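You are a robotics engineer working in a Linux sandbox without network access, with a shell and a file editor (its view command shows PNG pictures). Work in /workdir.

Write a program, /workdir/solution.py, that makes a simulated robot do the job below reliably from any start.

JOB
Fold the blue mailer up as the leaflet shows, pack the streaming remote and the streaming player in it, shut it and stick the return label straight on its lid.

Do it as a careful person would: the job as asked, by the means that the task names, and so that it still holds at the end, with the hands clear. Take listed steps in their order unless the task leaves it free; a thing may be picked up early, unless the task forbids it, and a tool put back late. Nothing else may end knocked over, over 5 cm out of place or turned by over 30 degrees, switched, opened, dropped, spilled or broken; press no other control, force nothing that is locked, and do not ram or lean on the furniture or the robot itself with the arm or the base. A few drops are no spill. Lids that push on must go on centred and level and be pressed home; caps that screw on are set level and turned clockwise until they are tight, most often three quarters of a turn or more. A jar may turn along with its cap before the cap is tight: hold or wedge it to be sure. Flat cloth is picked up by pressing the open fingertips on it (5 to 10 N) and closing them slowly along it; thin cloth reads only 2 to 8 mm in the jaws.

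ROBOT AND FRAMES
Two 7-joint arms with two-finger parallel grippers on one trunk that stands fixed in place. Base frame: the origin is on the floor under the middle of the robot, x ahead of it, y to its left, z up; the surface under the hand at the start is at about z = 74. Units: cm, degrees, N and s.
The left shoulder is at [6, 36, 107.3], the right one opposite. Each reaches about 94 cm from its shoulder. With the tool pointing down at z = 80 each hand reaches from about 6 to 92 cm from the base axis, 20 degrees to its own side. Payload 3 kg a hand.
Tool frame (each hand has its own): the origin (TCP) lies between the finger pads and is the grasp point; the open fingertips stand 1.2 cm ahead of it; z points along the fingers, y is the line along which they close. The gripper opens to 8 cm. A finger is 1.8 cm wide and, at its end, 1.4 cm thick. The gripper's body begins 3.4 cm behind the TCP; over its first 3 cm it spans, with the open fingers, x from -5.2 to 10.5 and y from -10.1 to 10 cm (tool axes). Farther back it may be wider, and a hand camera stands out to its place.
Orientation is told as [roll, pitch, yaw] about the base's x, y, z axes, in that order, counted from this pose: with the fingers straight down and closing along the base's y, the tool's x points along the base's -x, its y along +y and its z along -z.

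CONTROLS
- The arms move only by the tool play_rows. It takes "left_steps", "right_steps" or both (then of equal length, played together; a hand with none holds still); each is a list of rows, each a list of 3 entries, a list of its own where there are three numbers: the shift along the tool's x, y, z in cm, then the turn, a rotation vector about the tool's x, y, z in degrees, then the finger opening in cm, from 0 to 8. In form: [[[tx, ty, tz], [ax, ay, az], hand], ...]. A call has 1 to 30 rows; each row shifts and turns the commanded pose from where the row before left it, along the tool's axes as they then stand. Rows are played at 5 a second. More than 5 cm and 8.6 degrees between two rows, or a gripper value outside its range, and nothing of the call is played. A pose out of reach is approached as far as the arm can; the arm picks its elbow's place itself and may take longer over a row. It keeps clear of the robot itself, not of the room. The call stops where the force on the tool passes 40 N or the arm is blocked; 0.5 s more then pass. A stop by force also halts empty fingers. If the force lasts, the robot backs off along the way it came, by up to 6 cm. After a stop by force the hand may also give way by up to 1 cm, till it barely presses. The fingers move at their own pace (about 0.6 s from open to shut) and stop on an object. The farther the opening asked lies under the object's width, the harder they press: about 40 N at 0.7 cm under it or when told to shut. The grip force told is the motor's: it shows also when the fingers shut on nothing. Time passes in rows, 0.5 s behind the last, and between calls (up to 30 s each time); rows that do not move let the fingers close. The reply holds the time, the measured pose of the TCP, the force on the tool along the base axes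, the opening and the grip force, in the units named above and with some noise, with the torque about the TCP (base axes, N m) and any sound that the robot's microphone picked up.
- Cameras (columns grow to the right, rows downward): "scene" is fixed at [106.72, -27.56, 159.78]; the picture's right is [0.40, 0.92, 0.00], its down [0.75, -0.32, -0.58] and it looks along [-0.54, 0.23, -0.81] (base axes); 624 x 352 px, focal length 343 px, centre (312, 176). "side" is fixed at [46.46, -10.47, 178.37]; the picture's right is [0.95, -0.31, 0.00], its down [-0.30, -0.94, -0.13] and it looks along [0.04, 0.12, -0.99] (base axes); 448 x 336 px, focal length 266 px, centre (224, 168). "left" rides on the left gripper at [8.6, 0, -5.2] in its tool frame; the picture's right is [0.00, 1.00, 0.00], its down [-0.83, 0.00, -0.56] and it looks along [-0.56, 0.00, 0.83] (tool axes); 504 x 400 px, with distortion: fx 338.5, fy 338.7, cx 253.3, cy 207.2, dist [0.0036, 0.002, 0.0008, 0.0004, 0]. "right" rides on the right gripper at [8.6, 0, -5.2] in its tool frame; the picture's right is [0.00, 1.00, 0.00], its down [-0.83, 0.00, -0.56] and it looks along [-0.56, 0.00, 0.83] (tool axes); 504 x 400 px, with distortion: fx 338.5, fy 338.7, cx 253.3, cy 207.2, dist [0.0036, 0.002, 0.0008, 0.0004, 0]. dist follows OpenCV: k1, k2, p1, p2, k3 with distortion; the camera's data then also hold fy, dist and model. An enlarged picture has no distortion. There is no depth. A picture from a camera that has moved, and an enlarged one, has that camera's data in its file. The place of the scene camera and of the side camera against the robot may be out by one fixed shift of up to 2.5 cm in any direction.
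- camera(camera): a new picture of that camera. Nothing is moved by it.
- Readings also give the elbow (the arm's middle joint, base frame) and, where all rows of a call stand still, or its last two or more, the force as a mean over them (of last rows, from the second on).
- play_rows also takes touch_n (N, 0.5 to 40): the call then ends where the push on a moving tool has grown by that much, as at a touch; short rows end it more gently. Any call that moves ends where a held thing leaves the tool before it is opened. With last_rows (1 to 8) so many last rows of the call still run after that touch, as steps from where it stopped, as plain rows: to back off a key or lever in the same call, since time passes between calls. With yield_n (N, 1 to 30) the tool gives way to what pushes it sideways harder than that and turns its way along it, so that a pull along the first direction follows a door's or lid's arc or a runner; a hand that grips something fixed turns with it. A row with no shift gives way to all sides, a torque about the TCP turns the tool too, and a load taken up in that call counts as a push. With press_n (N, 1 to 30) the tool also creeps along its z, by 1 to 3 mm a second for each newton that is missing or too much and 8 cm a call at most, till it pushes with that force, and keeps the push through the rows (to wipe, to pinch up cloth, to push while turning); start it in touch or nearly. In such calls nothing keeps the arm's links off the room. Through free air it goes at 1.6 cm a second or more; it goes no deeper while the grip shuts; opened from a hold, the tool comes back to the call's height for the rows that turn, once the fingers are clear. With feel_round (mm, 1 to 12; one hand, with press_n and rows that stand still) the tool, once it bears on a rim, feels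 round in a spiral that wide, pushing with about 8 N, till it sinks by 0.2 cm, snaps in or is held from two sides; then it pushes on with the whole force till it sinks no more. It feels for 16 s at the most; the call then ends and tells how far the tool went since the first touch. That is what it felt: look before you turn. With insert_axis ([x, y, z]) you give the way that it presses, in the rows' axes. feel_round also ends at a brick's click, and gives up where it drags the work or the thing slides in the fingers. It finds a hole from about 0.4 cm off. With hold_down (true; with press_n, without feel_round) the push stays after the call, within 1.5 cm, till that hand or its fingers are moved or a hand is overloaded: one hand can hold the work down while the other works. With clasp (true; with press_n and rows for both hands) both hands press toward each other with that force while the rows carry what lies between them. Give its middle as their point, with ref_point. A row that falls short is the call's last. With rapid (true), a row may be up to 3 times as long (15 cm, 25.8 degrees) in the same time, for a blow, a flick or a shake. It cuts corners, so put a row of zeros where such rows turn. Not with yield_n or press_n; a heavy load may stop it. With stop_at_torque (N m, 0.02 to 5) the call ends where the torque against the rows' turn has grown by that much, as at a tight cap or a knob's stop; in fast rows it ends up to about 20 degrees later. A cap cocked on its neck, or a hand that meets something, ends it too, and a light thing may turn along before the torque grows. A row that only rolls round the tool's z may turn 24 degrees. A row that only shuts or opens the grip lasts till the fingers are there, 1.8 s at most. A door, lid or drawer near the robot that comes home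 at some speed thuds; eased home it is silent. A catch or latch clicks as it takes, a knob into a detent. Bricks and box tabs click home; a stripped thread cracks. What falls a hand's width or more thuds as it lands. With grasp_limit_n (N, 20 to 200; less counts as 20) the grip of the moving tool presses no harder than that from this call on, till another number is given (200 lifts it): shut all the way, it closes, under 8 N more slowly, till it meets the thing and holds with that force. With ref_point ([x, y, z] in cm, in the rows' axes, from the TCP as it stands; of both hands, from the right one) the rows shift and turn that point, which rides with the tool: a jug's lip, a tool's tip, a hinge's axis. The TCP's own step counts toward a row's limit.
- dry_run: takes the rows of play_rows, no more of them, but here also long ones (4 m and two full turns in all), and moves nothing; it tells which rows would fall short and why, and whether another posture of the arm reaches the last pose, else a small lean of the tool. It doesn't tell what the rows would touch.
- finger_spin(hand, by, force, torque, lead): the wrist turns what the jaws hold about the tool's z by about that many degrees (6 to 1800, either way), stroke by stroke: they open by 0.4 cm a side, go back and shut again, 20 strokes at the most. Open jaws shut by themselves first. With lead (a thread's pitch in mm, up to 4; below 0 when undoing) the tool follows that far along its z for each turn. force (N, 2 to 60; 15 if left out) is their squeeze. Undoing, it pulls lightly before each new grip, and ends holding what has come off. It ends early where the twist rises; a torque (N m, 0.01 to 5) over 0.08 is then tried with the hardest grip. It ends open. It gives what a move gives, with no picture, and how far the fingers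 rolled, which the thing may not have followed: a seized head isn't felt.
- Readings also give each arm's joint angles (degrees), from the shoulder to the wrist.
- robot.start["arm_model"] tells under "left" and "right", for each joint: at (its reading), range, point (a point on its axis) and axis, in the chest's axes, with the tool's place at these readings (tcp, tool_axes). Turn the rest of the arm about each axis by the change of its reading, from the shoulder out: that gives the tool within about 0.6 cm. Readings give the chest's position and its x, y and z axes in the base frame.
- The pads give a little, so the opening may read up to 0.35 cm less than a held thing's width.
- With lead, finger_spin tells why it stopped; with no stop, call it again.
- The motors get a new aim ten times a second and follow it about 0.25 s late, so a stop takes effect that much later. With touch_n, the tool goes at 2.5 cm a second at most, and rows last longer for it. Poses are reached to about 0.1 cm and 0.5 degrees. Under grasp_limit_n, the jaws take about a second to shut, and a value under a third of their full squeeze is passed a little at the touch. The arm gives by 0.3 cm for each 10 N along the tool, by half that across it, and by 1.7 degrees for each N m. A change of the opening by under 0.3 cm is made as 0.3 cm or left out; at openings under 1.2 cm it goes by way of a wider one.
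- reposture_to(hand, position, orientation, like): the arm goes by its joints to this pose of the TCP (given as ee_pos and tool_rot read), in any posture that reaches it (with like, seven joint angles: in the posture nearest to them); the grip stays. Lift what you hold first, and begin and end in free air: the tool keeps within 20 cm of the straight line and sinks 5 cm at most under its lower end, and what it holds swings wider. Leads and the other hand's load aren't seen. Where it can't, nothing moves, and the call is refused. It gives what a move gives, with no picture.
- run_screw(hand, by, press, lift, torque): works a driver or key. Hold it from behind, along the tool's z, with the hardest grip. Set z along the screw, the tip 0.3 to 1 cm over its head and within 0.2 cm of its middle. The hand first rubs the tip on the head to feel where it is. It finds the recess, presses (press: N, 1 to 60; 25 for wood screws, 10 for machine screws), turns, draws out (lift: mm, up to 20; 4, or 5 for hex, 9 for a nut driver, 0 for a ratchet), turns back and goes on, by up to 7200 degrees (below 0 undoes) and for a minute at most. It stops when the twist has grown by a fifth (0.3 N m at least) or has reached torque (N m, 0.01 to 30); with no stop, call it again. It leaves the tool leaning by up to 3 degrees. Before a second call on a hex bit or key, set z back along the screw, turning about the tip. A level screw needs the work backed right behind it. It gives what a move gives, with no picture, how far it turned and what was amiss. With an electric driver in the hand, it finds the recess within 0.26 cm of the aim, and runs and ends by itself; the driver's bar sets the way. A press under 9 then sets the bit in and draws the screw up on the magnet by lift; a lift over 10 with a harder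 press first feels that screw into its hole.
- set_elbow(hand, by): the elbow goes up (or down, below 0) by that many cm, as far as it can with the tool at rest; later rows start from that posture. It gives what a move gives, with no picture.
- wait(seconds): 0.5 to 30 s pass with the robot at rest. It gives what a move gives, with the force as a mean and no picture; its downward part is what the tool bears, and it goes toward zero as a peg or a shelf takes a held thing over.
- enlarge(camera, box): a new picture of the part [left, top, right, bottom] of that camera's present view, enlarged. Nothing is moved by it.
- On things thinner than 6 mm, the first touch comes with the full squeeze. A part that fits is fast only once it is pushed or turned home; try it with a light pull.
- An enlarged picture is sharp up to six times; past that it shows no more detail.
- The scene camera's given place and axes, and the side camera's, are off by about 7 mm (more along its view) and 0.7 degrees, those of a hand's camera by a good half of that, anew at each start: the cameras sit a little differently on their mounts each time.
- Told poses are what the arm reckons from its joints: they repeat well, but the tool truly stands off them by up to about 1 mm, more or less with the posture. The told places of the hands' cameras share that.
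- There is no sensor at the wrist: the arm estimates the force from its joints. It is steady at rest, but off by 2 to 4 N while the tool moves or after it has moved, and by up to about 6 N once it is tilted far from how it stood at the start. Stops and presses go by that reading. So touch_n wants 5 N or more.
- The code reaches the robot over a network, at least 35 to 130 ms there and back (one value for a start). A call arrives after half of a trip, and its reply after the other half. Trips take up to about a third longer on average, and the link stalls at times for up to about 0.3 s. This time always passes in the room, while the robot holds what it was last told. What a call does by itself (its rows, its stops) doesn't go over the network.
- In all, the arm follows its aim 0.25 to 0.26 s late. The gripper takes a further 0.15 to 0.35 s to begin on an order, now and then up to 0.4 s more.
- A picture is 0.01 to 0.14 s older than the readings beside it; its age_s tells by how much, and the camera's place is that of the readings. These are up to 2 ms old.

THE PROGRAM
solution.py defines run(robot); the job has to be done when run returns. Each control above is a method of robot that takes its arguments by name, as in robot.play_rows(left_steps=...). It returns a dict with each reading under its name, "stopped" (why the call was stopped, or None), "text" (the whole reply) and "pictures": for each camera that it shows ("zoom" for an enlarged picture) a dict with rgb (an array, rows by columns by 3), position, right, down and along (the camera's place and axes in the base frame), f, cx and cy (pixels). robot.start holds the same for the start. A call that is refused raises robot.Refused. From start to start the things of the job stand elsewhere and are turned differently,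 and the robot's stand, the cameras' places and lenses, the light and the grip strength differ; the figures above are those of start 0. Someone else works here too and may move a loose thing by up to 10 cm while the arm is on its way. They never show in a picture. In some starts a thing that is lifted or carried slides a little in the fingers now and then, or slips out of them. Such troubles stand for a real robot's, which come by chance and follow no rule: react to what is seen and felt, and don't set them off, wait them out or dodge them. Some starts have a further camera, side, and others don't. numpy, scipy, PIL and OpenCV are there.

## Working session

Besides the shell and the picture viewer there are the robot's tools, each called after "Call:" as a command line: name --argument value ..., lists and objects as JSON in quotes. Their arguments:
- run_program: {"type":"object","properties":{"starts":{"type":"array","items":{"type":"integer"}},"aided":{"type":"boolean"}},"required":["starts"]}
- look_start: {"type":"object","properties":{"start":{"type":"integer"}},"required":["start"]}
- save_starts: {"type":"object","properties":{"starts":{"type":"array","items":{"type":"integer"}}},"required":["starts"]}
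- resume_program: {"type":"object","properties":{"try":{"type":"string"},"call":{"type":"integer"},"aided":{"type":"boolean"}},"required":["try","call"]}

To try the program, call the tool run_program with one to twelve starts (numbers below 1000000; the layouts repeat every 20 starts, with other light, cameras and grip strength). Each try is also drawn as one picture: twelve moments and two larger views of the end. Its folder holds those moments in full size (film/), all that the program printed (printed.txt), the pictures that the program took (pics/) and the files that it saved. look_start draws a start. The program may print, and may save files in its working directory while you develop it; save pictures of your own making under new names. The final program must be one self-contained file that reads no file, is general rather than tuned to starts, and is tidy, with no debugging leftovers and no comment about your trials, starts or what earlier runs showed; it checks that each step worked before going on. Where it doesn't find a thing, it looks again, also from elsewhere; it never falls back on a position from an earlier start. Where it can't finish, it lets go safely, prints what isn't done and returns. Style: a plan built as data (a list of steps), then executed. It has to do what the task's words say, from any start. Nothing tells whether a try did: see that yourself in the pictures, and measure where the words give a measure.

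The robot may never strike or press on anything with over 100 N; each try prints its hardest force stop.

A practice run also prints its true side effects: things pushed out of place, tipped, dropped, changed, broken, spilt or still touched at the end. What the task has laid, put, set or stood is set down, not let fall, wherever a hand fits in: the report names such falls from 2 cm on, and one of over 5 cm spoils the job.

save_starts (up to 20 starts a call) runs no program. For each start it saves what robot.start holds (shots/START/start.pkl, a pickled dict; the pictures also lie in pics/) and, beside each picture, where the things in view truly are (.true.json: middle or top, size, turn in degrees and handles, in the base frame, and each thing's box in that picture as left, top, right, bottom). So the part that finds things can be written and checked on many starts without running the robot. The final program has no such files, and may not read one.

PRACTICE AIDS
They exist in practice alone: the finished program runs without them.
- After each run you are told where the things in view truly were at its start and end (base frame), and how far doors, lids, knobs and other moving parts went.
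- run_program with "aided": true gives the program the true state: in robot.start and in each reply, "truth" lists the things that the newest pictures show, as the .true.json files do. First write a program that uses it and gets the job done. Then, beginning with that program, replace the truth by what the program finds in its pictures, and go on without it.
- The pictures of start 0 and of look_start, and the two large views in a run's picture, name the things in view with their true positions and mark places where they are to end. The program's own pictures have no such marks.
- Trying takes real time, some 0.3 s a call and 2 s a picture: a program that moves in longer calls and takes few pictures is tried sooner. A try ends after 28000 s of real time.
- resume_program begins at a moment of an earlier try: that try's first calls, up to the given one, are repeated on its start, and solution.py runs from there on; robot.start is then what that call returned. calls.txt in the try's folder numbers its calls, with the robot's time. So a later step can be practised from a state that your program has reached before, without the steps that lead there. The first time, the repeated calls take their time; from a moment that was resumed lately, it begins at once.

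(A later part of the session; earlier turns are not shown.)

```bash
cd /workdir && cat src/d_steps.py | sed -n 1,300p
```

```text
# ---------------------------------------------------------------- handling the mailer
# Places on the mailer are told in its own frame: u toward the lid, v to the left, z up from the table.

FINGER = 0.9        # half a finger's width
PAD = 1.8           # length of a finger's pad
RIM = 6.06          # height of the lid's hinge
DOUBLE = 0.95       # thickness of a locked side wall
LOCKED = {'outer': 90.0, 'top': 80.0, 'inner': 100.0, 'front ear': 90.0, 'back ear': 90.0}
LEFT_LIMIT = 37     # the hands fold to the right of this y; the things to pack wait beyond it
HIGH, UPRIGHT = (6.0, 3.8, 29), (3.1, 3.8, 0)                # holds on the front wall: along, height, lean
CORNER = vec(-2.9, 6.3, 6.35), ori(-44, 30, 134), 6.0        # a fingertip each on the front and the side wall
SIDE_TOP = vec(-3.4, 8.9, 6.6), rot(Y, -15) @ ori(-90, 30, 90), 0.0
ASIDE = vec(-3.9, 8.7, 6.85), ori(-90, 45, 90), 0.0          # on the side wall, clear of the closing lid


def through(*knots, pitch):
    """Rows of numbers that run through the knots, in steps of at most `pitch` in each column."""
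    rows = [np.array(knots[0], float)]
    for a, b in zip(knots, knots[1:]):
        n = int(np.max(np.abs(np.subtract(b, a)) / pitch)) + 1
        rows += list(np.linspace(a, b, n + 1)[1:])
    return rows


def way(*frames, pitch):
    """Frames that lead through the given ones."""
    return [Frame(r[:3], r[3]) for r in through(*[(*f.o, f.yaw) for f in frames], pitch=(pitch, pitch, pitch, 3.5 * pitch))[1:]]


def turned(pose, pivot, R):
    return pivot + R @ (pose[0] - pivot), R @ pose[1], pose[2]


class Flap:
    """A flap seen from its hinge: x runs along the hinge, y out along the flat flap."""

    def __init__(self, frame, length, flip=False):
        self.frame, self.length, self.flip = frame, length, flip

    def touch(self, out, z, lean, up=0.0):
        """The pose with the inward edge of the shut fingertips (or a point `up` their side) at (out, z)."""
        R = rot(X, -lean) @ ori(-90)
        return self.frame.pose(vec(0, out, z) - R @ vec(-FINGER, 0, -up), R @ rot(Z, 180 * self.flip), 0.0)

    def edge(self, angle, lean, up, off=0.0):
        """The pose with the flap's edge, at `angle`, lying `up` the side of the fingers."""
        c, s = cs(angle)
        return self.touch(self.length * c + off, 0.15 + self.length * s, lean, up)

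    def arc(self, *knots, pitch=2.5):
        """Poses that push the flap's outer face; each knot is (angle, radius, lean)."""
        rows = [(*cs(angle), radius, lean) for angle, radius, lean in through(*knots, pitch=(pitch, 1, 5))]
        return [self.touch(r * c + 0.15 * s, 0.15 + r * s - 0.15 * c, lean) for c, s, r, lean in rows]


class Bench:
    """What is known of the table and the mailer, and the ways to look at them."""

    def __init__(self, robot):
        self.robot, self.arms = robot, Arms(robot)
        self.mount = {h: np.zeros(6) for h in HANDS}
        self.shape = dict(FLAT)                     # the angles that the creases should have by now
        self.locked = {}                            # those that the locked walls hold fast
        self.state = None                           # the mailer as last seen: x, y, yaw and the creases' angles
        self.place = {}                             # where the other things were last seen
        self.edge = self.end = None                 # x of the table's near edge, y of its left end
        self.clear = TABLE + 22                     # a height at which the hands pass over everything

    @property
    def box(self):
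        return Frame((self.state['x'], self.state['y'], TABLE), self.state['yaw'])

    @box.setter
    def box(self, frame):
        self.state = {**self.state, 'x': frame.o[0], 'y': frame.o[1], 'yaw': frame.yaw}

    def is_locked(self, s):
        return ('outer', s) in self.locked

    def view(self, h):
        return View(h, self.arms.call('camera', camera=h)['pictures'][h], self.arms.reply, self.mount)

    def view_from(self, h, target, R=ori(0, 15, 0), distance=46):
        self.arms.travel(h, at(target, R, 8.0, LENS + distance * LENS_AXIS), TABLE + 28)
        return self.view(h)

    def park(self, *hands):
        for h in hands or HANDS:
            self.arms.park(h, self.clear + 2)

    def front_views(self):
        views = []
        for h, s in SIDE.items():
            views.append(self.view_from(h, self.box.point((4, 0, 0)), ori(-20 * s, 6, 0), 46))
            self.park(h)
        return views

    def look(self, changed=(), more_views=()):
        """Find the mailer again with the parked hands' cameras; `changed` gives the angles expected of creases just worked."""
        fit = Fit(mailer_faces, [*more_views, *(self.view(h) for h in HANDS if self.arms.parked(h))], *BLUE)
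        rocks = len(fit.views) > 1 and self.shape['back'] < 30 < self.shape['front']      # the lid outweighs the floor
        fixed = {**self.locked, **({} if rocks else {'tilt': 0.0})}
        changed = {name: angle for name, angle in {'tilt': self.state['back'], **dict(changed)}.items() if name not in fixed}
        score, found, before = fit.scorer(self.state), [], {**self.state, **fixed}
        guesses = sorted(({**before, **self.shape, **changed, **fixed}, {**before, **changed}), key=score, reverse=True)
        for guess, room, bend in ((guesses[0], 1.5, 8), (guesses[0], 6, 25), (guesses[1], 14, 25), (before, 14, 25)):
            spread = {'x': room, 'y': room, 'yaw': 2.5 * room, **{name: 40 if name in changed else bend for name in FLAT if name not in fixed}}
            near = fit.search(guess, spread)
            far = max([{**near, name: a} for name in changed for a in np.linspace(self.shape[name], changed[name], 9)] + [near], key=score)
            found.append(fit.refine(far if score(far) > score(near) + 4 else near, spread)[0])
            misfit = fit.misfit(max(found, key=score))
            if misfit < 7:
                break
        if misfit > 25:
            raise Trouble('the mailer is not to be made out')
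        self.state = max(found, key=score)

    def find(self, h, slab, near, within):
        """Look for a thing around `near`, if need be from several places."""
        for off in ((0, 0, 0), (-9, 6 * SIDE[h], 0), (2, -9 * SIDE[h], 0)):
            self.place[slab] = find_slab([self.view_from(h, near + off)], slab, near, within)
            if self.place[slab]:
                return self.place[slab]
        raise Trouble(slab.name + ' is not to be seen')

    def survey(self):
        """Find the blank, learn from it how the cameras sit on their mounts, and find the table's edge and the feeder."""
        self.park()
        views = [self.view(h) for h in HANDS]
        state = find_blank(views)
        middle = Frame((state['x'], state['y'], TABLE), state['yaw']).point((6, 0, 0)) if state else vec(55, 0, TABLE)
        for h, s in SIDE.items():
            target = vec(min(middle[0], 56), s * max(s * middle[1], -8), TABLE)
            views += [self.view_from(h, target), self.view_from(h, target, ori(-45 * s, 20, -45 * s), 44)]
            self.park(h)
        state = find_blank(views)
        if state is None:
            raise Trouble('the mailer is not to be seen')
        fit = Fit(mailer_faces, views, *BLUE)
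        state, _ = fit.refine(state, {'x': 5, 'y': 5, 'yaw': 10}, HANDS, (3, 2, 1.5, 1, 0.6, 0.4, 0.3, 0.3))
        if fit.misfit(state) > 25:
            raise Trouble('the pictures of the mailer do not agree')
        self.state = state
        self.edge = find_edge(views[2:], middle - 24 * X, X)
        corner = vec(self.edge + 14, 59, TABLE)
        self.end = find_edge([self.view_from('left', corner - 10 * Y)], corner, -Y)
        self.find_label()

    def find_label(self):
        return self.find('right', LABEL, vec(self.edge + 20, -38, TABLE + FEEDER.height), 24)

    def lane(self, right, left):
        """The range of y in which the mailer leaves that much room to the feeder and to the left."""
        low = max(self.place[LABEL].sub((2.9, 0, 0), 0).point(FEEDER.corners())[:, 1].max() + right, -8)
        return low, max(LEFT_LIMIT - left, low + 1)


class Holds(Bench):
    """Ways to hold the mailer and to move it."""

    def on_side(self, s, tip, R, opening):
        """A pose given for the mailer's left side, mirrored if s is -1."""
        mirror = np.diag([1.0, s, 1.0])
        return self.box.pose(mirror @ tip, mirror @ R @ mirror, opening)

    def hold_down(self, h, pose, force):
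        """Come down to the pose, first along the fingers, and keep pressing there."""
        self.arms.travel(h, shifted(pose, 1.5 * Z - 4 * pose[1][:, 2]), self.clear)
        self.arms.settle(h, shifted(pose, 1.5 * Z))
        self.arms.move(h, pose, step=0.15, rest=1)
        self.arms.move(h, pose, rest=10, press_n=force, hold_down=True, insert_axis=(-Z @ pose[1]).tolist())

    def hold_flap(self, force):
        self.hold_down('left', self.on_side(1, vec(0, 17.5, 0.7), ori(-90, 20, 90), 7.0), force)

    def hold_rim(self, s, hold, force):
        self.hold_down(HAND[s], self.on_side(s, *hold), force)

    def let_up(self, h, by=4.0):
        self.arms.resync(h)
        pose = shifted(self.arms.pose[h], 1.5 * Z)
        self.arms.settle(h, [pose, shifted(pose, -by * pose[1][:, 2])], step=1.0)

    def pinch(self, h, pose, depth, thickness=0.3):
        """Come astride a wall along the fingers, which are open as the pose has it, and shut them on it."""
        arms = self.arms
        arms.travel(h, shifted(pose, -depth * pose[1][:, 2]), self.clear)
        arms.settle(h, pose, step=1.0)
        arms.move(h, [pose[:2] + (g,) for g in [*np.arange(pose[2] - 1, 1.5, -1), 1.2]])
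        arms.grip(h, 0.0)
        if not -0.2 < arms.width(h) - thickness < 0.3:
            raise Trouble('the card is not between the fingers')

    def unpinch(self, h, opening=5.0, by=5.0):
        arms = self.arms
        arms.move(h, [arms.pose[h][:2] + (g,) for g in np.linspace(arms.width(h), opening, 6)[1:]], rest=2)
        arms.settle(h, shifted(arms.pose[h], -by * arms.pose[h][1][:, 2]), step=1.2)

    def pinch_front(self, s, grasp):
        """Take the front wall by its faces, near its end s."""
        (along, height, lean), angle = grasp, self.state['front']
        self.held = float(np.clip(angle, 73, 90))
        fold = rot(Y, self.held - 90)
        pose = self.on_side(s, vec(FRONT, along, 0.15) + height * fold @ Z, fold @ ori(-90, lean, 90), 0.0)
        self.pinch(HAND[s], shifted(pose, height * (cs(min(angle, 90))[1] - cs(self.held)[1]) * Z, 5.0), 8.3 - height)
        self.arms.move(HAND[s], [shifted(pose, 0.4 * Z)] * 3 + [pose], step=0.2, rest=1)

    def lean_front(self, h, angle):
        pose, hinge = self.arms.pose[h], self.box.point((FRONT, 0, 0.15))
        self.arms.move(h, [turned(pose, hinge, rot(self.box.M[:, 1], a)) for a, in through((0,), (angle - self.held,), pitch=4)], rest=1)
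        self.held = angle

    def astride_tuck(self, s, chain, opening=0.0):
        """The hand on the tuck flap's edge, with the creases of back wall, lid and tuck flap at the angles of the chain."""
        along, height, lean = self.grasp
        u, z = vec(BACK, 0.15) + vec(5.91, 10.47, height) @ np.transpose(cs(np.cumsum(chain)))
        return self.on_side(s, vec(u, along, z), rot(Y, 90 - sum(chain)) @ ori(-90, lean, 90), opening)

    def pinch_tuck(self, s, grasp):
        self.chain, self.grasp = (self.state['back'], self.state['lid'], self.state['tuck']), grasp
        self.pinch(HAND[s], self.astride_tuck(s, self.chain, 8.0), 7 - grasp[1])

    def bend_lid(self, s, chain, n=12):
        """The poses in which the hand on the tuck flap brings the three creases to these angles."""
        rows, self.chain = np.linspace(self.chain, chain, n + 1)[1:], chain
        return [self.astride_tuck(s, r) for r in rows]

    def drag(self, goal):
        """Draw the flat blank over the table with a fingertip of each hand."""
        arms, start = self.arms, self.box
        cramped = np.linalg.norm(goal.point((0, 17.5, 0))[:2] - (6, 36)) < 37.5
        spots = {'left': (16.5, 6.5) if cramped else (0, 17.5), 'right': (0, -8.3)}

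        def poses(box, z):
            return {h: box.pose(vec(*spots[h], z), ori(-90 * SIDE[h]), 0.0) for h in HANDS}

        for h in HANDS:
            arms.travel(h, poses(start, 1.5)[h], self.clear)
        arms.both(poses(start, 0.0), step=0.2, rest=2)
        shift = goal.o - start.o
        clear = Frame(start.o + (0.4 * min(shift[0], 0), max(shift[1], 0), 0), start.yaw)
        beyond = Frame(goal.o + shift * (0.06 + 0.5 / max(np.linalg.norm(shift), 0.7)), goal.yaw)      # the fingertips slip a little
        arms.both({h: [poses(f, 0.0)[h] for f in way(start, clear, beyond, pitch=0.45)] for h in HANDS}, rest=1)
        arms.both(poses(beyond, 3.0), step=0.5)
        self.box = goal

    def slide(self, goal):
        """Draw the mailer over the table by a locked side wall, or else by its front wall."""
        arms, start, s = self.arms, self.box, -1 if self.is_locked(-1) and not self.is_locked(1) else 1
        if self.is_locked(s):
            self.pinch(HAND[s], self.on_side(s, vec(-2.6, 8.95, 4.2), rot(Y, -25) @ ori(), 5.0), 4.5, DOUBLE)
        else:
            self.pinch_front(s, UPRIGHT)
        tip, R, _ = arms.pose[HAND[s]]
        arms.move(HAND[s], [f.pose(start.local(tip), start.M.T @ R, 0.0) for f in way(start, goal, pitch=0.7)], rest=1)
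        self.box = goal
        self.unpinch(HAND[s])

    def bring(self, room):
        """Have the mailer stand square where the next step has room."""
        low, high = self.lane(room.right, room.left)
        x, slack = (self.edge + 6.8, 0.6) if room.at_edge else (min(55, self.edge + 27), 2.0)
        goal = Frame((x, np.clip(0, low + 0.5, high - 0.5), TABLE), 0)
        for _ in range(4):
            if abs(self.state['x'] - x) < slack and low - 0.5 < self.state['y'] < high + 0.5 and abs(self.state['yaw']) < 4:
                return
            (self.drag if self.state['back'] < 30 else self.slide)(goal)
            self.park()
            self.look()
        raise Trouble('the mailer does not come to its place')


class Folding(Holds):

    def raise_front(self):
        """One finger holds the floor while the other, beyond the table's edge, rolls the wall up."""
        arms, h, inner = self.arms, 'left', 2.0

        def pose(lean, opening, z=-0.8, back=0.0):
            heel = 1.4 * (lean > 0)
            place = (FRONT + inner + heel - back, -6, z)
            return self.box.pose(*at(place, ori(-90, lean, 0), opening, (0, opening / 2 + heel, 0)))

        def bearing(angle):
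            """The pose with the upper corner of the outer pad on the wall, 5 cm from its crease."""
            leans = np.arange(-17, 30.1, 0.5)
            (c, s), (cos, sin), heel = cs(leans), cs(angle), 1.4 * (leans > 0)
            u, z = inner + heel + PAD * s, PAD * c
            span = (u * sin + z * cos + 0.15) / np.maximum(c * sin - s * cos, 1e-3)
            k = np.argmin(np.abs((z + span * s) * sin - (u - span * c) * cos - 5.0))
            return pose(leans[k], float(np.clip(span[k] - heel[k], 1.4, 8)))

        arms.swing(h, pose(-17, 8, 15, 1.6), (20, 42, 40, 132, -85, 40, 40))
        arms.settle(h, pose(-17, 8, 6, 1.6))
        arms.move(h, [pose(-17, 8, 0.9, 1.6), pose(-17, 8, 0.7)], step=0.8)
        arms.move(h, pose(-17, 8), step=0.2, rest=1)
        arms.move(h, pose(-17, 7.2), rest=3)
        for angles in (range(4, 61, 3), range(61, 92, 3), range(94, 119, 3)):
```

```bash
cd /workdir && cat src/d_steps.py | sed -n 300,600p
```

```text
        for angles in (range(4, 61, 3), range(61, 92, 3), range(94, 119, 3)):
            arms.move(h, [bearing(a) for a in angles], rest=2)
        arms.move(h, [pose(*r) for r in through((30, 1.6, -0.8), (28, 5, -0.2), (18, 8, 0.5), pitch=(2, 0.5, 1))], rest=2)
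        arms.settle(h, pose(18, 8, 7), step=1.0)

    def draw_floor(self, x, u, opening):
        """Press on the floor at `u` with the left hand, draw the blank to this x and turn its lid toward the right arm."""
        arms, h = self.arms, 'left'
        for _ in range(7):
            start, (tip, R, _) = self.box, arms.pose[h]
            if np.linalg.norm(start.local(tip) - (u, -3, 0)) > 1.2:
                tip, R, _ = press = start.pose(vec(u, -3, -0.05), ori(-90), opening)
                arms.rise(h, TABLE + 3)
                arms.travel(h, shifted(press, 3 * Z), self.clear if arms.parked(h) else TABLE)
                arms.move(h, press, step=0.25, rest=1)
            goal = Frame((np.clip(x, start.o[0] - 8, start.o[0] + 6), start.o[1], TABLE), -9)
            arms.move(h, [f.pose(start.local(tip), start.M.T @ R, opening) for f in way(start, goal, pitch=0.4)], rest=1)
            self.box = goal
            self.look()
            if abs(self.state['x'] - x) < 0.4:
                return

    def bend_back(self):
        """Tip the blank over the table's edge so that the lid rises, get under it and bend it up."""
        arms, h = self.arms, 'left'
        self.draw_floor(self.edge + 1, 0, 6.0)
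        tipped = [turned(arms.pose[h], vec(self.edge + 0.5, 0, TABLE), rot(Y, -a)) for a in range(13)]
        arms.move(h, tipped, rest=1)
        lid = Flap(self.box.sub((BACK, -4, 0), -90), 21.66, flip=True)
        arms.travel('right', lid.edge(7, 18, 1.5, 1.5), self.clear)
        arms.move('right', [lid.edge(7, 18, 1.5), lid.edge(14, 20, 2.2)], step=0.5)
        arms.both({h: tipped[::-1], 'right': arms.pose['right']}, rest=1)
        lift = [lid.edge(a, 20 + (a - 14) * 0.25, 2.2, -0.3) for a in range(14, 53, 2)]
        arms.both({h: tipped[0], 'right': lift + lift[::-2] + [lid.edge(12, 18, 2.2, 1.5)]})
        self.park('right')
        self.look({'back': 13, 'lid': 6})
        self.draw_floor(max(self.edge + 2, 39.5), -1.4, 3.0)
        self.check_lid_edge()
        self.let_up(h, 7)

    def check_lid_edge(self):
        if self.state['back'] + 0.7 * self.state['lid'] < 8:
            raise Trouble("there is no room for a finger under the lid's edge")

    def raise_back(self):
        """Get under the lid's edge again and fold the back wall far over."""
        arms, h = self.arms, 'right'
        self.hold_flap(20)
        self.look({'back': 8, 'lid': 5})
        self.check_lid_edge()
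        lid = Flap(self.box.sub((BACK, -3, 0), -90), 21.66, flip=True)
        arms.travel(h, lid.edge(7, 16, 1.5, 1.5), self.clear)
        arms.move(h, lid.edge(7, 16, 1.5), step=0.5)
        arms.move(h, [lid.edge(a, 16 + (a - 8) * 0.22, 2.2, -0.3) for a in np.arange(10, 63, 2.5)])
        knots = (64, 19.3, 28), (100, 18.6, 30), (112, 13, 30), (130, 13, 15), (149, 13, 15)
        arms.move(h, lid.arc(*knots), rest=2)
        arms.move(h, lid.arc(*knots[:1:-1], (95, 19, 30), (66, 19.5, 28), (62, 25, 15), pitch=4))
        self.let_up('left')

    def crease_front(self):
        """Fold the front wall flat in, so that it springs back to upright."""
        self.hold_flap(20)
        push = Flap(self.box.sub((FRONT, -4, 0), 90), 5.8).arc((35, 5, 0), (168, 5, 0), pitch=3)
        self.arms.travel('right', push[0], self.clear)
        self.arms.play({'right': push}, rest=2, touch_n=30, again=4)
        reached = np.argmin([np.linalg.norm(pose[0] - self.arms.measured('right')[0]) for pose in push])
        self.arms.move('right', push[max(reached - 2, 9):8:-2])
        self.let_up('left')

    def fold_ears(self, s):
        self.pinch_front(-s, HIGH)
        self.lean_front(HAND[-s], 86)
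        self.fold_back_ear(s)
        self.fold_front_ear(s)
        self.park(HAND[s])
        self.unpinch(HAND[-s])

    def fold_back_ear(self, s):
        """Turn the ear in with the rear pad, passing under the lid's wing."""
        arms, h, wall = self.arms, HAND[s], rot(Y, 90 - self.state['back'])

        def pose(angle, radius, yaw, lean, opening, z, tilt):
            c, n = cs(angle)
            edge = -FINGER * np.clip((angle - 90) / 30, 0, 1)
            place = vec(BACK, 9, 0.15) + wall @ vec(0.15 * c - radius * n, radius * c + 0.15 * n, z)
            return self.on_side(s, *at(place, rot(X, -tilt) @ ori(yaw - 90, lean, yaw + 90), opening, (edge, opening / 2, 0)))

        knots = ((-22, 4.4, 0, 25, 8, 1.4, 0), (0, 3.9, 0, 25, 8, 1.2, 0), (25, 4, 32, 20, 8, 1.2, 0), (50, 4, 60, 9, 6.5, 1.3, 0),
                 (75, 4, 78, 7, 3.5, 1.8, 10), (100, 4, 85, 7, 2, 2.3, 22), (122, 3.9, 88, 7, 1.8, 2.5, 26), (170, 3.9, 90, 7, 1.8, 2.5, 26))
        back = knots[-1], knots[-2], (85, 4, 85, 7, 3, 3, 20), (80, 4, 85, 7, 3, 7.5, 15)
        start, out = pose(*knots[0]), s * self.box.M[:, 1]
        arms.travel(h, shifted(start, 3.5 * out + 5 * Z), self.clear)
        arms.move(h, [shifted(start, 2 * out), start], step=1.0)
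        arms.move(h, [pose(*r) for r in through(*knots, pitch=(5, 1, 6, 5, 1, 1, 4))], rest=1)
        arms.move(h, [pose(*r) for r in through(*back, pitch=(8, 1, 6, 5, 1, 1, 4))])

    def fold_front_ear(self, s):
        """Turn the ear in with the shut fingers."""
        arms, h, wall = self.arms, HAND[s], rot(Y, self.held - 90)

        def pose(angle, z):
            c, n = cs(angle)
            off = 0.15 + 1.4 * abs(c) + FINGER * abs(n)
            place = vec(FRONT, 9, 0.15) + wall @ vec(3.5 * n - off * c, 3.5 * c + off * n, z)
            return self.on_side(s, place, ori(-90, 12, 90), 0.0)

        arms.travel(h, pose(-75, 8), self.clear)
        arms.move(h, pose(-75, 2.2), step=1.0)
        arms.move(h, [pose(*r) for r in through((-75, 2.2), (145, 2.2), pitch=(5, 1))], rest=1)
        arms.move(h, [pose(*r) for r in through((145, 2.2), (70, 2.2), (50, 4), (50, 8), pitch=(8, 1))])

    def raise_side(self, s):
        """Roll the mailer so that the side flap leaves the table, get a pad under it and stand it up."""
        arms, h, holder = self.arms, HAND[s], HAND[-s]

        def pose(angle, radius, lean, opening):
            c, n = cs(angle)
            place = vec(-0.3, SIDE_FOLD + radius * c + 0.15 * n, 0.15 + radius * n - 0.15 * c)
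            return self.on_side(s, *at(place, ori(0, lean, 90), opening, (0, opening / 2, -PAD)))

        arms.clicks = 0
        self.pinch_front(-s, HIGH)
        if not self.is_locked(-s):
            self.lean_front(holder, 80)
        rolled = [turned(arms.pose[holder], self.box.point((0, -SIDE_FOLD * s, 0)), rot(self.box.M[:, 0], s * a)) for a in range(8)]
        arms.move(holder, rolled, rest=1)
        start, out = pose(15, 11.6, 38, 8), 2.5 * s * self.box.M[:, 1]
        knots = (19, 11.3, 38, 8), (45, 10.3, 32, 6), (70, 10, 20, 3.5), (96, 10, 10, 2.5)
        arms.travel(h, shifted(start, out + 3 * Z), self.clear)
        arms.move(h, [shifted(start, out - 0.4 * Z), shifted(start, -0.4 * Z), pose(*knots[0])], step=0.5)
        arms.move(holder, rolled[::-1], rest=1)
        arms.move(h, [pose(*r) for r in through(*knots, pitch=(3, 1, 5, 1))], rest=1)
        arms.move(h, [pose(*r) for r in through(knots[3], knots[2], (40, 11, 25, 7), (40, 17, 25, 7), pitch=(5, 1.5, 5, 1))])
        self.park(h)
        if not self.is_locked(-s):
            self.lean_front(holder, 90)
        self.unpinch(holder)

    def roll_inner(self, s, meanwhile=lambda n: {}):
        """Stand the side flap up again and roll its inner wall over the ears."""
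        arms, h = self.arms, HAND[s]

        def pose(outer, inner, radius, lean):
            (a, b), (c, n), (cos, sin) = cs(outer), cs(outer + inner), cs(lean)
            half = cs(outer + inner / 2)
            top = vec(SIDE_FOLD + 5.91 * a + 0.66 * half[0], 0.15 + 5.91 * b + 0.66 * half[1])
            v, z = top + radius * vec(c, n) + (0.15 + 1.4 * max(0, n * cos + c * sin)) * vec(n, -c)
            opening = 5.2 if inner < 85 else min(5.2, (SIDE_FOLD + 0.15 - v) / cos)
            return self.on_side(s, *at((-1.6, v, z), rot(Y, -8) @ ori(0, lean, 90), opening, (0, -opening / 2, 0)))

        def sweep(*knots):
            return [pose(*r) for r in through(*knots, pitch=(3, 4, 1, 3))]

        arms.travel(h, shifted(pose(28, 0, 5.5, 28), self.box.M @ vec(0, 2 * s, 5)), self.clear)
        arms.move(h, sweep((28, 0, 5.5, 28), (60, 0, 4.2, 28), (90, 10, 3.8, 28)), rest=2)
        arms.move(h, sweep((90, 10, 3.8, 28), (90, 70, 3.6, 28)), rest=2)
        over = sweep((90, 70, 3.6, 28), (90, 100, 3.6, 25))
        arms.both({h: over, **meanwhile(len(over))}, step=0.6, rest=2)
        arms.move(h, sweep((90, 100, 3.6, 25), (90, 135, 3.6, 15)), rest=2)

    def latch(self, s):
        """Squeeze the double wall and rock the hand, which walks the tabs over the floor into their slots."""
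        arms, h = self.arms, HAND[s]

        def pose(z, gap, lean, opening=None):
            tip, R, _ = at((-1.6, SIDE_FOLD + 0.15, z), rot(Y, -8) @ ori(0, lean, 90), gap, (0, gap / 2, 0))
            return self.on_side(s, tip, R, gap if opening is None else opening)

        arms.move(h, [pose(3.4, 4, 6)] + [pose(1.9, gap, 0) for gap in (4, 3.4, 2.8, 2.2)], step=0.4)
        for lean in (0, 6, 12, 16, 8) + (0, 6, 13, 6) * 6:
            width = min(arms.width(h), 2.4)
            arms.move(h, pose(1.9, max(width - 0.35, DOUBLE), lean, max(width - 0.8, 0)), turn=2, rest=2)
            if lean == 0 and arms.width(h) < DOUBLE + 0.08:
                if arms.clicks < 2:
                    arms.play({h: pose(1.4, DOUBLE, -4, 0)}, step=0.1, rest=2, touch_n=20)
                    arms.move(h, pose(1.9, DOUBLE, 0, 0), step=0.2, rest=1)
                if self.clicked_home(s):
                    return
        raise Trouble('the tabs have not clicked home')

    def clicked_home(self, s):
        """Whether both tabs of the side being worked were heard; if so, its creases count as fast from now on."""
        if self.arms.clicks >= 2:
            self.locked.update({(name, s): angle for name, angle in LOCKED.items()})
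            if self.is_locked(-s):
                self.locked.update(front=90.0, back=90.0)
        return self.is_locked(s)

    def lock_right(self):
        """The left hand holds the back wall upright by the tuck flap, while the right one locks its side."""
        if self.clicked_home(-1):
            return
        self.pinch_tuck(1, (5.4, 3.0, 25))
        self.roll_inner(-1, lambda n: {'left': self.bend_lid(1, (93, 16, 7), n)})
        self.arms.move('left', self.bend_lid(1, (90, -2, 3)), rest=1)
        self.latch(-1)
        self.arms.move('left', self.bend_lid(1, (90, -26, 10)), rest=1)
        self.unpinch('left')
        self.park('left')
        self.unpinch('right', 3.5, 6)

    def lock_left(self):
        if self.clicked_home(1):
            return
        self.hold_rim(-1, SIDE_TOP, 15)
        self.roll_inner(1)
        self.latch(1)
        self.let_up('right')
        self.park('right')
        self.unpinch('left', 3.5, 6)

    def fold_wing(self, s):
        """Turn the lid's wing in with the shut fingers, pushing near the lid's hinge."""
        arms, h, lid = self.arms, HAND[s], rot(Y, -self.state['lid'])

        def pose(angle, radius, yaw, off=0.0):
            (c, n), R = cs(angle), rot(Z, yaw) @ ori(-90, 55, 90)
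            normal = vec(c, n, 0)
            off += 0.15 + np.abs(normal @ R[:, :2]) @ (FINGER, 1.4)
            return self.on_side(s, vec(BACK, 8.2, RIM) + lid @ (vec(-n, c, 0) * radius + off * normal + 4.5 * Z), lid @ R, 0.0)

        self.hold_rim(-s, CORNER, 25)
        arms.travel(h, pose(0, 7.5, 0, 1.0), self.clear)
        arms.move(h, pose(0, 3.4, 0, 1.0), step=1.0)
        knots = (0, 3.4, 0), (60, 3.9, 10), (100, 3.9, 15), (140, 3.7, 25), (185, 3.5, 30)
        arms.move(h, [pose(*r) for r in through(*knots, pitch=(4, 1, 5))], rest=1)
        arms.move(h, [pose(*r) for r in through((185, 3.5, 30, 0), (100, 3.9, 15, 0), (70, 3.9, 10, 0.5), (70, 3.9, 10, 4), pitch=(8, 1, 5, 1))])
        self.park(h)
        self.let_up(HAND[-s])

    def crease_tuck(self):
        """Fold the tuck flap in while the same grip bends the lid back, out of the way."""
        self.hold_rim(1, ASIDE, 18)
        self.pinch_tuck(-1, (3.0, 1.0, 0))
        for chain in ((88, -15, 30), (88, -40, 60), (88, -70, 90), (88, -100, 117), (88, -60, 62)):
            self.arms.move('right', self.bend_lid(-1, chain), rest=1)
        self.unpinch('right')
        self.park('right')
        self.let_up('left')

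    def on_lid(self, lid, below, tuck=None):
        """A point on the lid's outer face, `below` its front crease, or as far down the tuck flap."""
        def along(angle, length, off):
            c, n = cs(angle)
            return vec(off * c - length * n, 0, length * c + off * n)

        return vec(BACK, 0, RIM) + along(lid, 10.47, 0) + (along(lid, -below, 0.15) if tuck is None else along(lid + tuck, below, 0.15))

    def bring_lid_over(self):
        """Push the lid down from behind with the side of the fingers, which sets its crease."""
        arms, h = self.arms, 'left'

        def pose(lid):
            place, up = (self.on_lid(lid, 1.6), 0) if lid > 0 else (self.on_lid(lid, 0), 1.6)
            return self.box.pose(*at(place + 2 * Y, ori(0, np.interp(lid, (-35, 0), (10, 0)), 0), 4.0, (FINGER, 0, -up)))

        self.hold_rim(-1, ASIDE, 15)
        start = shifted(pose(self.state['lid']), 2 * self.box.M[:, 0])
        arms.travel(h, shifted(start, 7 * Z), self.clear)
        arms.move(h, start, step=1.0)
        arms.move(h, [pose(a) for a, in through((self.state['lid'],), (0,), (38,), pitch=3)], rest=1)
        arms.move(h, [pose(a) for a in range(34, -24, -4)])
        self.park(h)
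        self.let_up('right')

    def tuck_in(self):
        """Turn the tuck flap in between the fingers and lead it down behind the front wall."""
        arms, h = self.arms, 'left'

        def pose(lid, below, pitch, opening):
            return self.box.pose(*at(self.on_lid(lid, below) + Y, rot(Y, -pitch) @ ori(-90), opening, (0, opening / 2, 0)))

        def astride(lid, below, tuck, down=3.8):
            u, _, z = self.on_lid(lid, below) - self.on_lid(lid, down, tuck)
            return pose(lid, below, np.degrees(np.arctan2(z, u)), np.hypot(u, z))

        def sweep(shape, *knots):
            return [shape(*r) for r in through(*knots, pitch=(2, 0.3, 3, 0.5)[:len(knots[0])])]

        self.hold_rim(-1, ASIDE, 15)
        arms.travel(h, shifted(pose(-20, 1.5, -18, 8), 7 * Z), self.clear)
        knots = (-20, 1.5, -18, 8), (-5, 2.3, -18, 8), (38, 2.3, -20, 8), (38, 2.6, -28, 7.4), (38, 4.4, -32, 7.6)
        arms.move(h, sweep(pose, *knots), step=0.8, rest=1)
        arms.move(h, sweep(astride, (38, 4.4, 50), (38, 4.8, 70), (38, 6, 95), (38, 6, 121)), rest=1)
        arms.resync('right')
        arms.move('right', shifted(arms.pose['right'], self.box.M @ vec(-1, -8, 4)), step=1.5)
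        self.park('right')
        arms.move(h, sweep(astride, (38, 6, 121, 3.8), (56, 6, 123, 3.8), (63, 6, 122, 3.3), (76, 6, 109, 2.0)), rest=1)
        arms.move(h, sweep(pose, (76, 6, 6, 6), (78, 6, 0, 7.2), (82, 6, -4, 8), (93, 6, -4, 8)), rest=4)
        self.let_up(h, 6)

    def press_lid(self):
        self.arms.travel('left', self.box.pose(vec(-3.5, 0, 11), ori(), 6.0), self.clear)
        self.arms.move('left', self.box.pose(vec(-3.5, 0, RIM - 0.15), ori(), 6.0), step=0.3, rest=2)
        self.let_up('left', 6)
```

```bash
cd /workdir && cat src/c_things.py && cat src/z_dev.py && cat mk && cat ik.py
```

```text
# ---------------------------------------------------------------- the things

def both_sides(*half):
    return list(half) + [(u, -v) for u, v in half[::-1]]


FRONT, BACK, SIDE_FOLD = -5.41, 5.39, 9.33
EAR = [(5.7, 9), (11.1, 9), (10.95, 11.65), (9.5, 14.03), (5.7, 14.03)]
# Each panel: its parent, a point on its crease, the way it lies from there, and its outline in the flat blank.
PANELS = {
    'front': (None, (FRONT, 0), (-1, 0), both_sides((FRONT, 9), (-11.31, 9), (-11.31, 1.15), (-10.35, 0.7))),
    'back': (None, (BACK, 0), (1, 0), both_sides((BACK, 9), (11.3, 9))),
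    'lid': ('back', (11.3, 0), (1, 0), both_sides((11.3, 8.3), (21.77, 8.3))),
    'tuck': ('lid', (21.77, 0), (1, 0), both_sides((21.77, 7.8), (25.1, 7.8), (26.55, 7.2), (27.16, 5.8))),
}
for _s in (1, -1):
    for _name, _parent, _v, _outline in (
            ('outer', None, SIDE_FOLD, [(-5.6, SIDE_FOLD), (5.6, SIDE_FOLD), (5.6, 15.24), (-5.6, 15.24)]),
            ('top', ('outer', _s), 15.24, [(-5.15, 15.24), (5.15, 15.24), (5.15, 15.9), (-5.15, 15.9)]),
            ('inner', ('top', _s), 15.9, [(-5.15, 15.9), (5.15, 15.9), (4.85, 21.7), (-4.85, 21.7)]),
            ('front ear', 'front', 9, [(-u, v) for u, v in EAR]),
            ('back ear', 'back', 9, EAR),
            ('wing', 'lid', 8.2, [(11.6, 8.2), (12.35, 10.4), (14.05, 12), (16.3, 13.25), (19.45, 13.25), (21.27, 8.2)])):
        PANELS[_name, _s] = _parent, (0, _v * _s), (0, _s), [(u, v * _s) for u, v in _outline]
FLAT = dict.fromkeys([*PANELS, 'tilt'], 0.0)        # the creases' angles, and how far the floor has rocked up about its back
CARD = {name: np.array([(u, v, 0) for u, v in panel[3]]) for name, panel in PANELS.items()}
CARD[None] = np.array([(u, v, 0) for u, v in both_sides((FRONT, SIDE_FOLD), (BACK, SIDE_FOLD))])


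def turn_about(axis, deg):
    return cv2.Rodrigues(np.asarray(axis, float) * np.radians(deg))[0]


def panel_frames(state):
    """For each panel, the turn and the shift that take it from the flat blank to its place."""
    R, rock, heel = turn_about(Z, state['yaw']), turn_about(Y, state['tilt']), vec(BACK, 0, 0)
    frames = {None: (R @ rock, vec(state['x'], state['y'], TABLE + 0.15) + R @ (heel - rock @ heel))}
    for name, (parent, crease, (du, dv), _) in PANELS.items():
        (R, t), fold, crease = frames[parent], turn_about((dv, -du, 0), state[name]), vec(*crease, 0)
        frames[name] = R @ fold, t + R @ (crease - fold @ crease)
    return frames


def mailer_faces(state, eye):
    """The faces of the card that are turned toward the eye."""
    return [CARD[name] @ R.T + t + 0.15 * np.sign((eye - t) @ R[:, 2]) * R[:, 2] for name, (R, t) in panel_frames(state).items()]


def height(state):
    return max(face[:, 2].max() for face in mailer_faces(state, Z))


def is_blue(rgb):
    r, g, b = np.moveaxis(rgb, -1, 0)
    return cv2.dilate(((b > 2.3 * r + 0.05) & (b > 1.55 * g)).astype(np.uint8), np.ones((3, 3), np.uint8)) > 0


def is_white(rgb):
    return ~is_warm(rgb) & (rgb[..., 0] > 0.42)


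def is_black(rgb):
    r, g, b = np.moveaxis(rgb, -1, 0)
    return ((r < 0.25) | (r < 0.55) & (b > 1.15 * r)) & ~is_blue(rgb)


# How a thing shows: which pixels may belong to it, and a signal that drops at its outline.
BLUE = is_blue, lambda rgb: rgb[..., 2] - 1.4 * rgb[..., 0]
WHITE = is_white, lambda rgb: 2 * (rgb[..., 2] - rgb[..., 0])
BLACK = is_black, lambda rgb: -rgb[..., 0]
PAPER = lambda rgb: is_white(rgb) & (rgb[..., 0] > 0.68), lambda rgb: rgb[..., 2]


class Slab:
    """A flat, square-cornered thing; its x runs along its length."""

    def __init__(self, name, length, width, height, colour):
        self.name, self.length, self.width, self.height, self.colour = name, length, width, height, colour

    def corners(self, margin=0.0):
        return np.array([(1, 1, 0), (-1, 1, 0), (-1, -1, 0), (1, -1, 0)]) * (self.length / 2 + margin, self.width / 2 + margin, 0)

    def faces(self, state, eye):
        foot = Frame((state['x'], state['y'], state['z']), state['yaw']).point(self.corners())
        top = foot + self.height * Z
        return [top] + [np.array([foot[k - 1], foot[k], top[k], top[k - 1]]) for k in range(4) if self.height]


REMOTE = Slab('the remote', 13.2, 3.6, 1.6, BLACK)
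PLAYER = Slab('the player', 8.8, 5.2, 1.7, WHITE)
LABEL = Slab('the label', 8.5, 6.0, 0.0, PAPER)
FEEDER = Slab('the feeder', 15.4, 12.0, 7.5, BLACK)      # with the label's free end; its middle lies 2.9 cm beyond the label's

PITCH = 0.25
GRID = np.stack(np.meshgrid(np.arange(15, 100, PITCH), np.arange(-70, 70, PITCH), indexing='ij'), -1)


def from_above(views, mask, z):
    """On the grid at height z: the share of the views that show the mask's colour there, and where any view sees."""
    points, hits, looks = np.dstack([GRID, np.full(GRID.shape[:2], z)]), 0.0, 0.0
    for view in views:
        pixels = view.project(points)
        seen = view.sample(view.free, pixels) * (view.local(points)[..., 2] > 1)
        hits, looks = hits + seen * view.sample(mask(view.rgb).astype(np.float32), pixels), looks + seen
    return (hits / np.maximum(looks, 1)).astype(np.float32), looks > 0


def find_blank(views):
    """The rough state of the flat blank, or None."""
    share, _ = from_above(views, is_blue, TABLE + 0.3)
    n, patch, stats, _ = cv2.connectedComponentsWithStats((share > 0.4).astype(np.uint8))
    if n < 2 or stats[1:, 4].max() * PITCH ** 2 < 500:
        return None
    x, y = GRID[patch == 1 + stats[1:, 4].argmax()].mean(0)
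    fit = Fit(mailer_faces, views, *BLUE)
    trials = [{**FLAT, 'x': x - 5.6 * cs(a)[0], 'y': y - 5.6 * cs(a)[1], 'yaw': float(a)} for a in range(-180, 180, 6)]
    return fit.search(max(trials, key=fit.scorer(trials[0])), {'x': 4, 'y': 4, 'yaw': 10})


def find_slab(views, slab, near, within):
    """The place of a thing that rests at the height of `near`, and `within` so many cm of it; or None."""
    z, where = near[2], np.linalg.norm(GRID - near[:2], axis=-1) < within
    share, seen = from_above(views, slab.colour[0], z + 0.7 * slab.height)
    share = np.where(seen, cv2.morphologyEx(share, cv2.MORPH_CLOSE, np.ones((5, 5), np.uint8)), 0.5).astype(np.float32)
    best, half = (0.55, None), int((slab.length / 2 + 3) / PITCH)
    for yaw in range(-90, 90, 6):
        inner, gap, outer = (cover((2 * half + 1,) * 2, [(slab.corners(m) @ rot(Z, yaw).T)[:, 1::-1] / PITCH + half]) for m in (-0.2, 0.6, 1.8))
        match = cv2.filter2D(share, -1, inner / inner.sum() - (outer - gap) / (outer - gap).sum()) * where
        if match.max() > best[0]:
            x, y = GRID.reshape(-1, 2)[match.argmax()]
            best = match.max(), {'x': x, 'y': y, 'z': z, 'yaw': float(yaw)}
    if best[1] is None:
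        return None
    state, _ = Fit(slab.faces, views, *slab.colour).refine(best[1], {'x': 1, 'y': 1, 'yaw': 8}, reaches=(0.5, 0.4, 0.3, 0.3))
    return Frame((state['x'], state['y'], z), state['yaw'])


def find_edge(views, middle, inward):
    """Where the table's top ends, within 15 cm of `middle`; `inward` is the way from the floor onto the top, along x or y."""
    red, seen = from_above(views, lambda rgb: np.minimum(rgb[..., 0], 0.8), TABLE)
    axis = int(inward[1] != 0)
    lines = [GRID[:, 0, 0], GRID[0, :, 1]]
    near = np.ix_(np.abs(lines[0] - middle[0]) < (15, 11)[axis], np.abs(lines[1] - middle[1]) < (30, 15)[axis])
    red, seen, line = np.moveaxis(red[near], axis, 0), np.moveaxis(seen[near], axis, 0), lines[axis][near[axis].ravel()]
    rise = (inward[axis] * (red[2:] - red[:-2]) * (seen[2:] & seen[:-2])).mean(1)
    k = rise[1:-1].argmax() + 1
    return float(np.average(line[k:k + 3], weights=np.maximum(rise[k - 1:k + 2], 1e-6)))


# ---------------------------------------------------------------- development only
import builtins, pickle, sys, time, base64, traceback
np.set_printoptions(precision=2,suppress=True,linewidth=170)
_f=open('log.txt','w')
_g=open('loud.txt','w')
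def loud(*a): builtins.print(*a,file=_g,flush=True)
def log(*a): builtins.print(*a,file=_f,flush=True); loud(*a)
def print(*a): log('PRINT',*a); builtins.print(*a)
SH={'front wall':'front','back wall':'back','lid':'lid','tuck flap':'tuck'}
for _n,_s in SIDE.items(): SH.update({_n+' '+a:(b,_s) for a,b in (('inner wall','inner'),('wall top','top'),('outer wall','outer'),('front ear','front ear'),('back ear','back ear'),('lid wing','wing'))})
def short(k): return k[0].upper() if k in('front','back') else k if isinstance(k,str) else 'LR'[k[1]<0]+''.join(w[0] for w in k[0].split()).upper()
PIV={'back wall':(5.39,0),'front wall':(-5.41,0),'left outer wall':(0,9.33),'right outer wall':(0,-9.33)}
def true_state(tr):
    A={t['name']:t for t in (tr['things'] if isinstance(tr,dict) else tr)}; s={SH[n[12:]]:t['now'] for n,t in A.items() if 'now' in t and n.startswith('blue')}
    m=A.get('blue mailer')
    if m: s.update(x=m['centre'][0],y=m['centre'][1],yaw=m['yaw']+90,tilt=m['tilt'])
    a=[(0,0)]*bool(m)+[p for n,p in PIV.items() if 'blue mailer '+n in A]; b=([m['centre'][:2]] if m else [])+[A['blue mailer '+n]['pivot'][:2] for n in PIV if 'blue mailer '+n in A]
    if len(a)>2:
        a=np.array(a,float);b=np.array(b); a0=a-a.mean(0);b0=b-b.mean(0)
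        th=np.degrees(np.arctan2((a0[:,0]*b0[:,1]-a0[:,1]*b0[:,0]).sum(),(a0*b0).sum())); s['x'],s['y']=b.mean(0)-rot(Z,th)[:2,:2]@a.mean(0); s['yaw']=th
    return s,A
def fmt(s,ref={}):
    return ('(%.2f %.2f %.1f) '%(s['x'],s['y'],s['yaw']) if 'x' in s else '')+('tilt%d '%s['tilt'] if abs(s.get('tilt',0))>.9 else '')+' '.join('%s=%.0f'%(short(k),s[k]) for k in FLAT if k in s and k!='tilt' and abs(s[k]-ref.get(k,0))>3.5)
class Count:
    def __init__(s,r): s.r=r; s.n=0; s.start=r.start; s.Refused=r.Refused; s.loud=0; s.T={}; s.shots=[]; s.calls={}
    def __getattr__(s,k):
        f=getattr(s.r,k)
        def g(**kw):
            out=f(**kw); s.n+=1
            if k=='camera':
                s.shots.append((s.n,kw['camera'],{a:b for a,b in out['pictures'][kw['camera']].items() if a!='rgb'},{a:b for a,b in s.job.arms.reply.items() if a not in('pictures','truth')},out.get('truth')))
                if 'truth' in out: t,A=true_state(out['truth']); s.T.update(t); s.A=A
                return out
            s.calls[s.n]=(k,kw,{a:b for a,b in out.items() if a!='pictures'})
            fr=sys._getframe(1); w=[]
            while fr and len(w)<2:
                if fr.f_code.co_name not in('call','play','both','move','settle','grip','travel','rise','swing'): w.append(fr.f_code.co_name+':%d'%fr.f_lineno)
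                fr=fr.f_back
            if out['stopped']: log(f'  STOP@{s.n}',w[0],out['stopped'][:110])
            for l in out['text'].split('\n'):
                if not l.startswith(('t:','left','right','chest','stop')) and (k=='play_rows' or 'heard' in l): log(f'  >>@{s.n}',w[0],l[:150])
            H=[h for h in HANDS if h+'_steps' in kw or kw.get('hand')==h]
            F=max(np.linalg.norm(out[h+'_contact_force']) for h in H)
            if s.job.state and min(reading(out,h)[0][2] for h in H)<104:
                B=s.job.box; (log if F>36 else loud)(f'   [{w[0]} @{s.n}]',*[f"{h[0]}:{B.local(reading(out,h)[0]).round(1)} F{(np.array(out[h+'_contact_force'])@B.M).round().astype(int)} g{out[h+'_gripper_width']:.2f}" for h in H],
                    '|',fmt(true_state(out['truth'])[0],s.job.shape) if 'truth' in out else '')
            return out
        return g
class Dev(Job):
    def look(s,changed=(),more=()):
        s.robot.T={}; before=dict(s.state)
        try: Job.look(s,changed,more)
        finally:
            T=s.robot.T; e=s.state; s.robot.calls['look',s.robot.n]=(before,dict(s.shape),dict(changed),dict(T),sum(s.arms.parked(h) for h in HANDS)+len(more),dict(e),dict(s.locked))
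            log(f'  look@{s.robot.n} m{"/".join("%.0f"%m for m in MIS)}',fmt(e,{**s.shape,**dict.fromkeys(dict(changed),999)}),*(['| err (%.2f %.2f %.1f)'%(e['x']-T['x'],e['y']-T['y'],e['yaw']-T['yaw'])] if 'x' in T else []),
                *['%s%+.0f'%(short(k),e[k]-T[k]) for k in PANELS if k in T and abs(e[k]-T[k])>3.5],'tilt%d'%T['tilt'] if T.get('tilt') else ''); MIS.clear()
MIS=[]; _mis=Fit.misfit
def misfit(s,st): MIS.append(_mis(s,st)); return MIS[-1]
Fit.misfit=misfit
_fs=find_slab
def find_slab(views,slab,near,within):
    p=_fs(views,slab,near,within); A=getattr(ROBOT,'A',{}); t=[t for n,t in A.items() if n.endswith(slab.name[4:])]
    log(f'  find@{ROBOT.n}',slab.name,p and (p.o.round(2).tolist(),round(p.yaw,1)),*(['true',t[0]['centre'],wrap(t[0]['yaw']+90,0,180),'tilt',t[0]['tilt']] if t else []))
    return p
_attempt=attempt; SNAP={}; TRIES={}
def attempt(job,step):
    k=PLAN.index(step); R=job.robot; R.loud=k in LOUD
    SNAP.setdefault(k,dict(n=R.n,job={a:getattr(job,a) for a in('mount','shape','locked','state','edge','end','clear')},place={s.name:p and (p.o,p.yaw) for s,p in job.place.items()},
        reply={a:b for a,b in job.arms.reply.items() if a not in('pictures','truth')},pose=job.arms.pose))
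    SNAP[k]=pickle.loads(pickle.dumps(SNAP[k])); pickle.dump(SNAP,open('snap.pkl','wb'))
    log(f'== {k} {step.what} @{R.n} t{job.arms.reply["t"]:.0f} real{time.time()-T0:.0f}')
    TRIES[k]=TRIES.get(k,0)+1
    if TRIES[k]>3 and 'truth' in R.start: raise Trouble('dev: skipped')
    _attempt(job,step)
    if k==0: log('  edge %.2f end %.1f'%(job.edge,job.end),*[m.round(1) for m in job.mount.values()])
def run(robot):
    global ROBOT,T0
    T0=time.time(); first=0; ROBOT=R=Count(robot)
    RESUME=robot.start['t']>0 and globals()['RESUME']
    if RESUME:
        first,S=pickle.loads(base64.b64decode(RESUME)); R.start=S['reply']; R.n=S['n']
    job=R.job=Dev(R)
    if RESUME:
        job.__dict__.update(S['job']); job.arms.pose=S['pose']; job.place={s:S['place'][s.name] and Frame(*S['place'][s.name]) for s in(REMOTE,PLAYER,LABEL) if s.name in S['place']}
    if RESUME and 'truth' in robot.start:
        t=true_state(robot.start['truth'])[0]; log('resumed',fmt(t,job.state))
        if any(abs(t[k]-job.state[k])>(1 if k in('x','y') else 25) for k in t if k in job.state): log('DIVERGED'); return
    try: EXP(job) if 'EXP' in globals() else execute(job,PLAN[first:LAST+1])
    except Exception: log(traceback.format_exc()); raise
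    finally: pickle.dump(R.calls,open('calls.pkl','wb')); pickle.dump(R.shots,open('shots.pkl','wb')); log(f'END @{R.n} real{time.time()-T0:.0f}')
#!/usr/bin/env python3
"mk [final] [last=N] [loud=a,b] [from=RUNDIR:STEP]"
import sys,glob,pickle,base64,py_compile
o=dict(a.split('=') for a in sys.argv[1:] if '=' in a)
s=''.join(open(f).read() for f in sorted(glob.glob('/workdir/src/[a-f]_*.py')))
if 'final' not in sys.argv:
    res=None
    if 'from' in o:
        r,k=o['from'].split(':'); d,=glob.glob(f'/workdir/runs/{r}*'); S=pickle.load(open(d+'/snap.pkl','rb'))[int(k)]; S['job'].setdefault('end',60); res=base64.b64encode(pickle.dumps((int(k),S))).decode(); print('resume',d.split('/')[-1],'call',S['n'])
    s+=open('/workdir/src/z_dev.py').read()+(open(o['exp']).read() if 'exp' in o else '')+f"RESUME={res!r}\nLAST={o.get('last',99)}\nLOUD=[{o.get('loud','')}]\n"
open('/workdir/solution.py','w').write(s); py_compile.compile('/workdir/solution.py',doraise=True)
from w import *
from scipy.optimize import least_squares
S=pickle.load(open('/workdir/shots/0/start.pkl','rb'))
def fk(h,q):
    m=S['arm_model'][h]; R=np.eye(3); t=np.zeros(3); pts=[]
    for a,p,ax,qq in zip(m['at'],m['point'],m['axis'],q):
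        p=np.array(p); pts.append(R@p+t); J=rot(ax,qq-a); t=t+R@(p-J@p); R=R@J
    return R@np.array(m['tcp'])+t+(0,0,107.3),R@np.array(m['tool_axes']).T,np.array(pts)+(0,0,107.3)
def ik(h,pose,like,w=.02,fix=None):
    lo,hi=np.array(S['arm_model'][h]['range']).T
    def r(q):
        p,R,_=fk(h,q); e=np.r_[p-tcp(pose),Rotation.from_matrix(R@pose[1].T).as_rotvec(degrees=True)]
        return np.r_[e,w*(q-like)*.1,([] if fix is None else [q[fix[0]]-fix[1]])]
    s=least_squares(r,np.clip(like,lo+.1,hi-.1),bounds=(lo,hi)); return s.x,np.abs(r(s.x)[:6]).max(),fk(h,s.x)[2]
if __name__=='__main__':
  for lean,x in ((-17,25.3),(30,28.5)):
    pose=(vec(x,-8.3,73.2),ori(-90,lean,0),8)
    for j1 in (-20,0,20,40,60,80,100,120):
        q,e,P=ik('left',pose,vec(j1,35,30,135,-70,30,30),fix=(0,j1)); print(lean,q.round(),round(e,2),'elbow',P[3].round(),'wrist',P[4].round())
```

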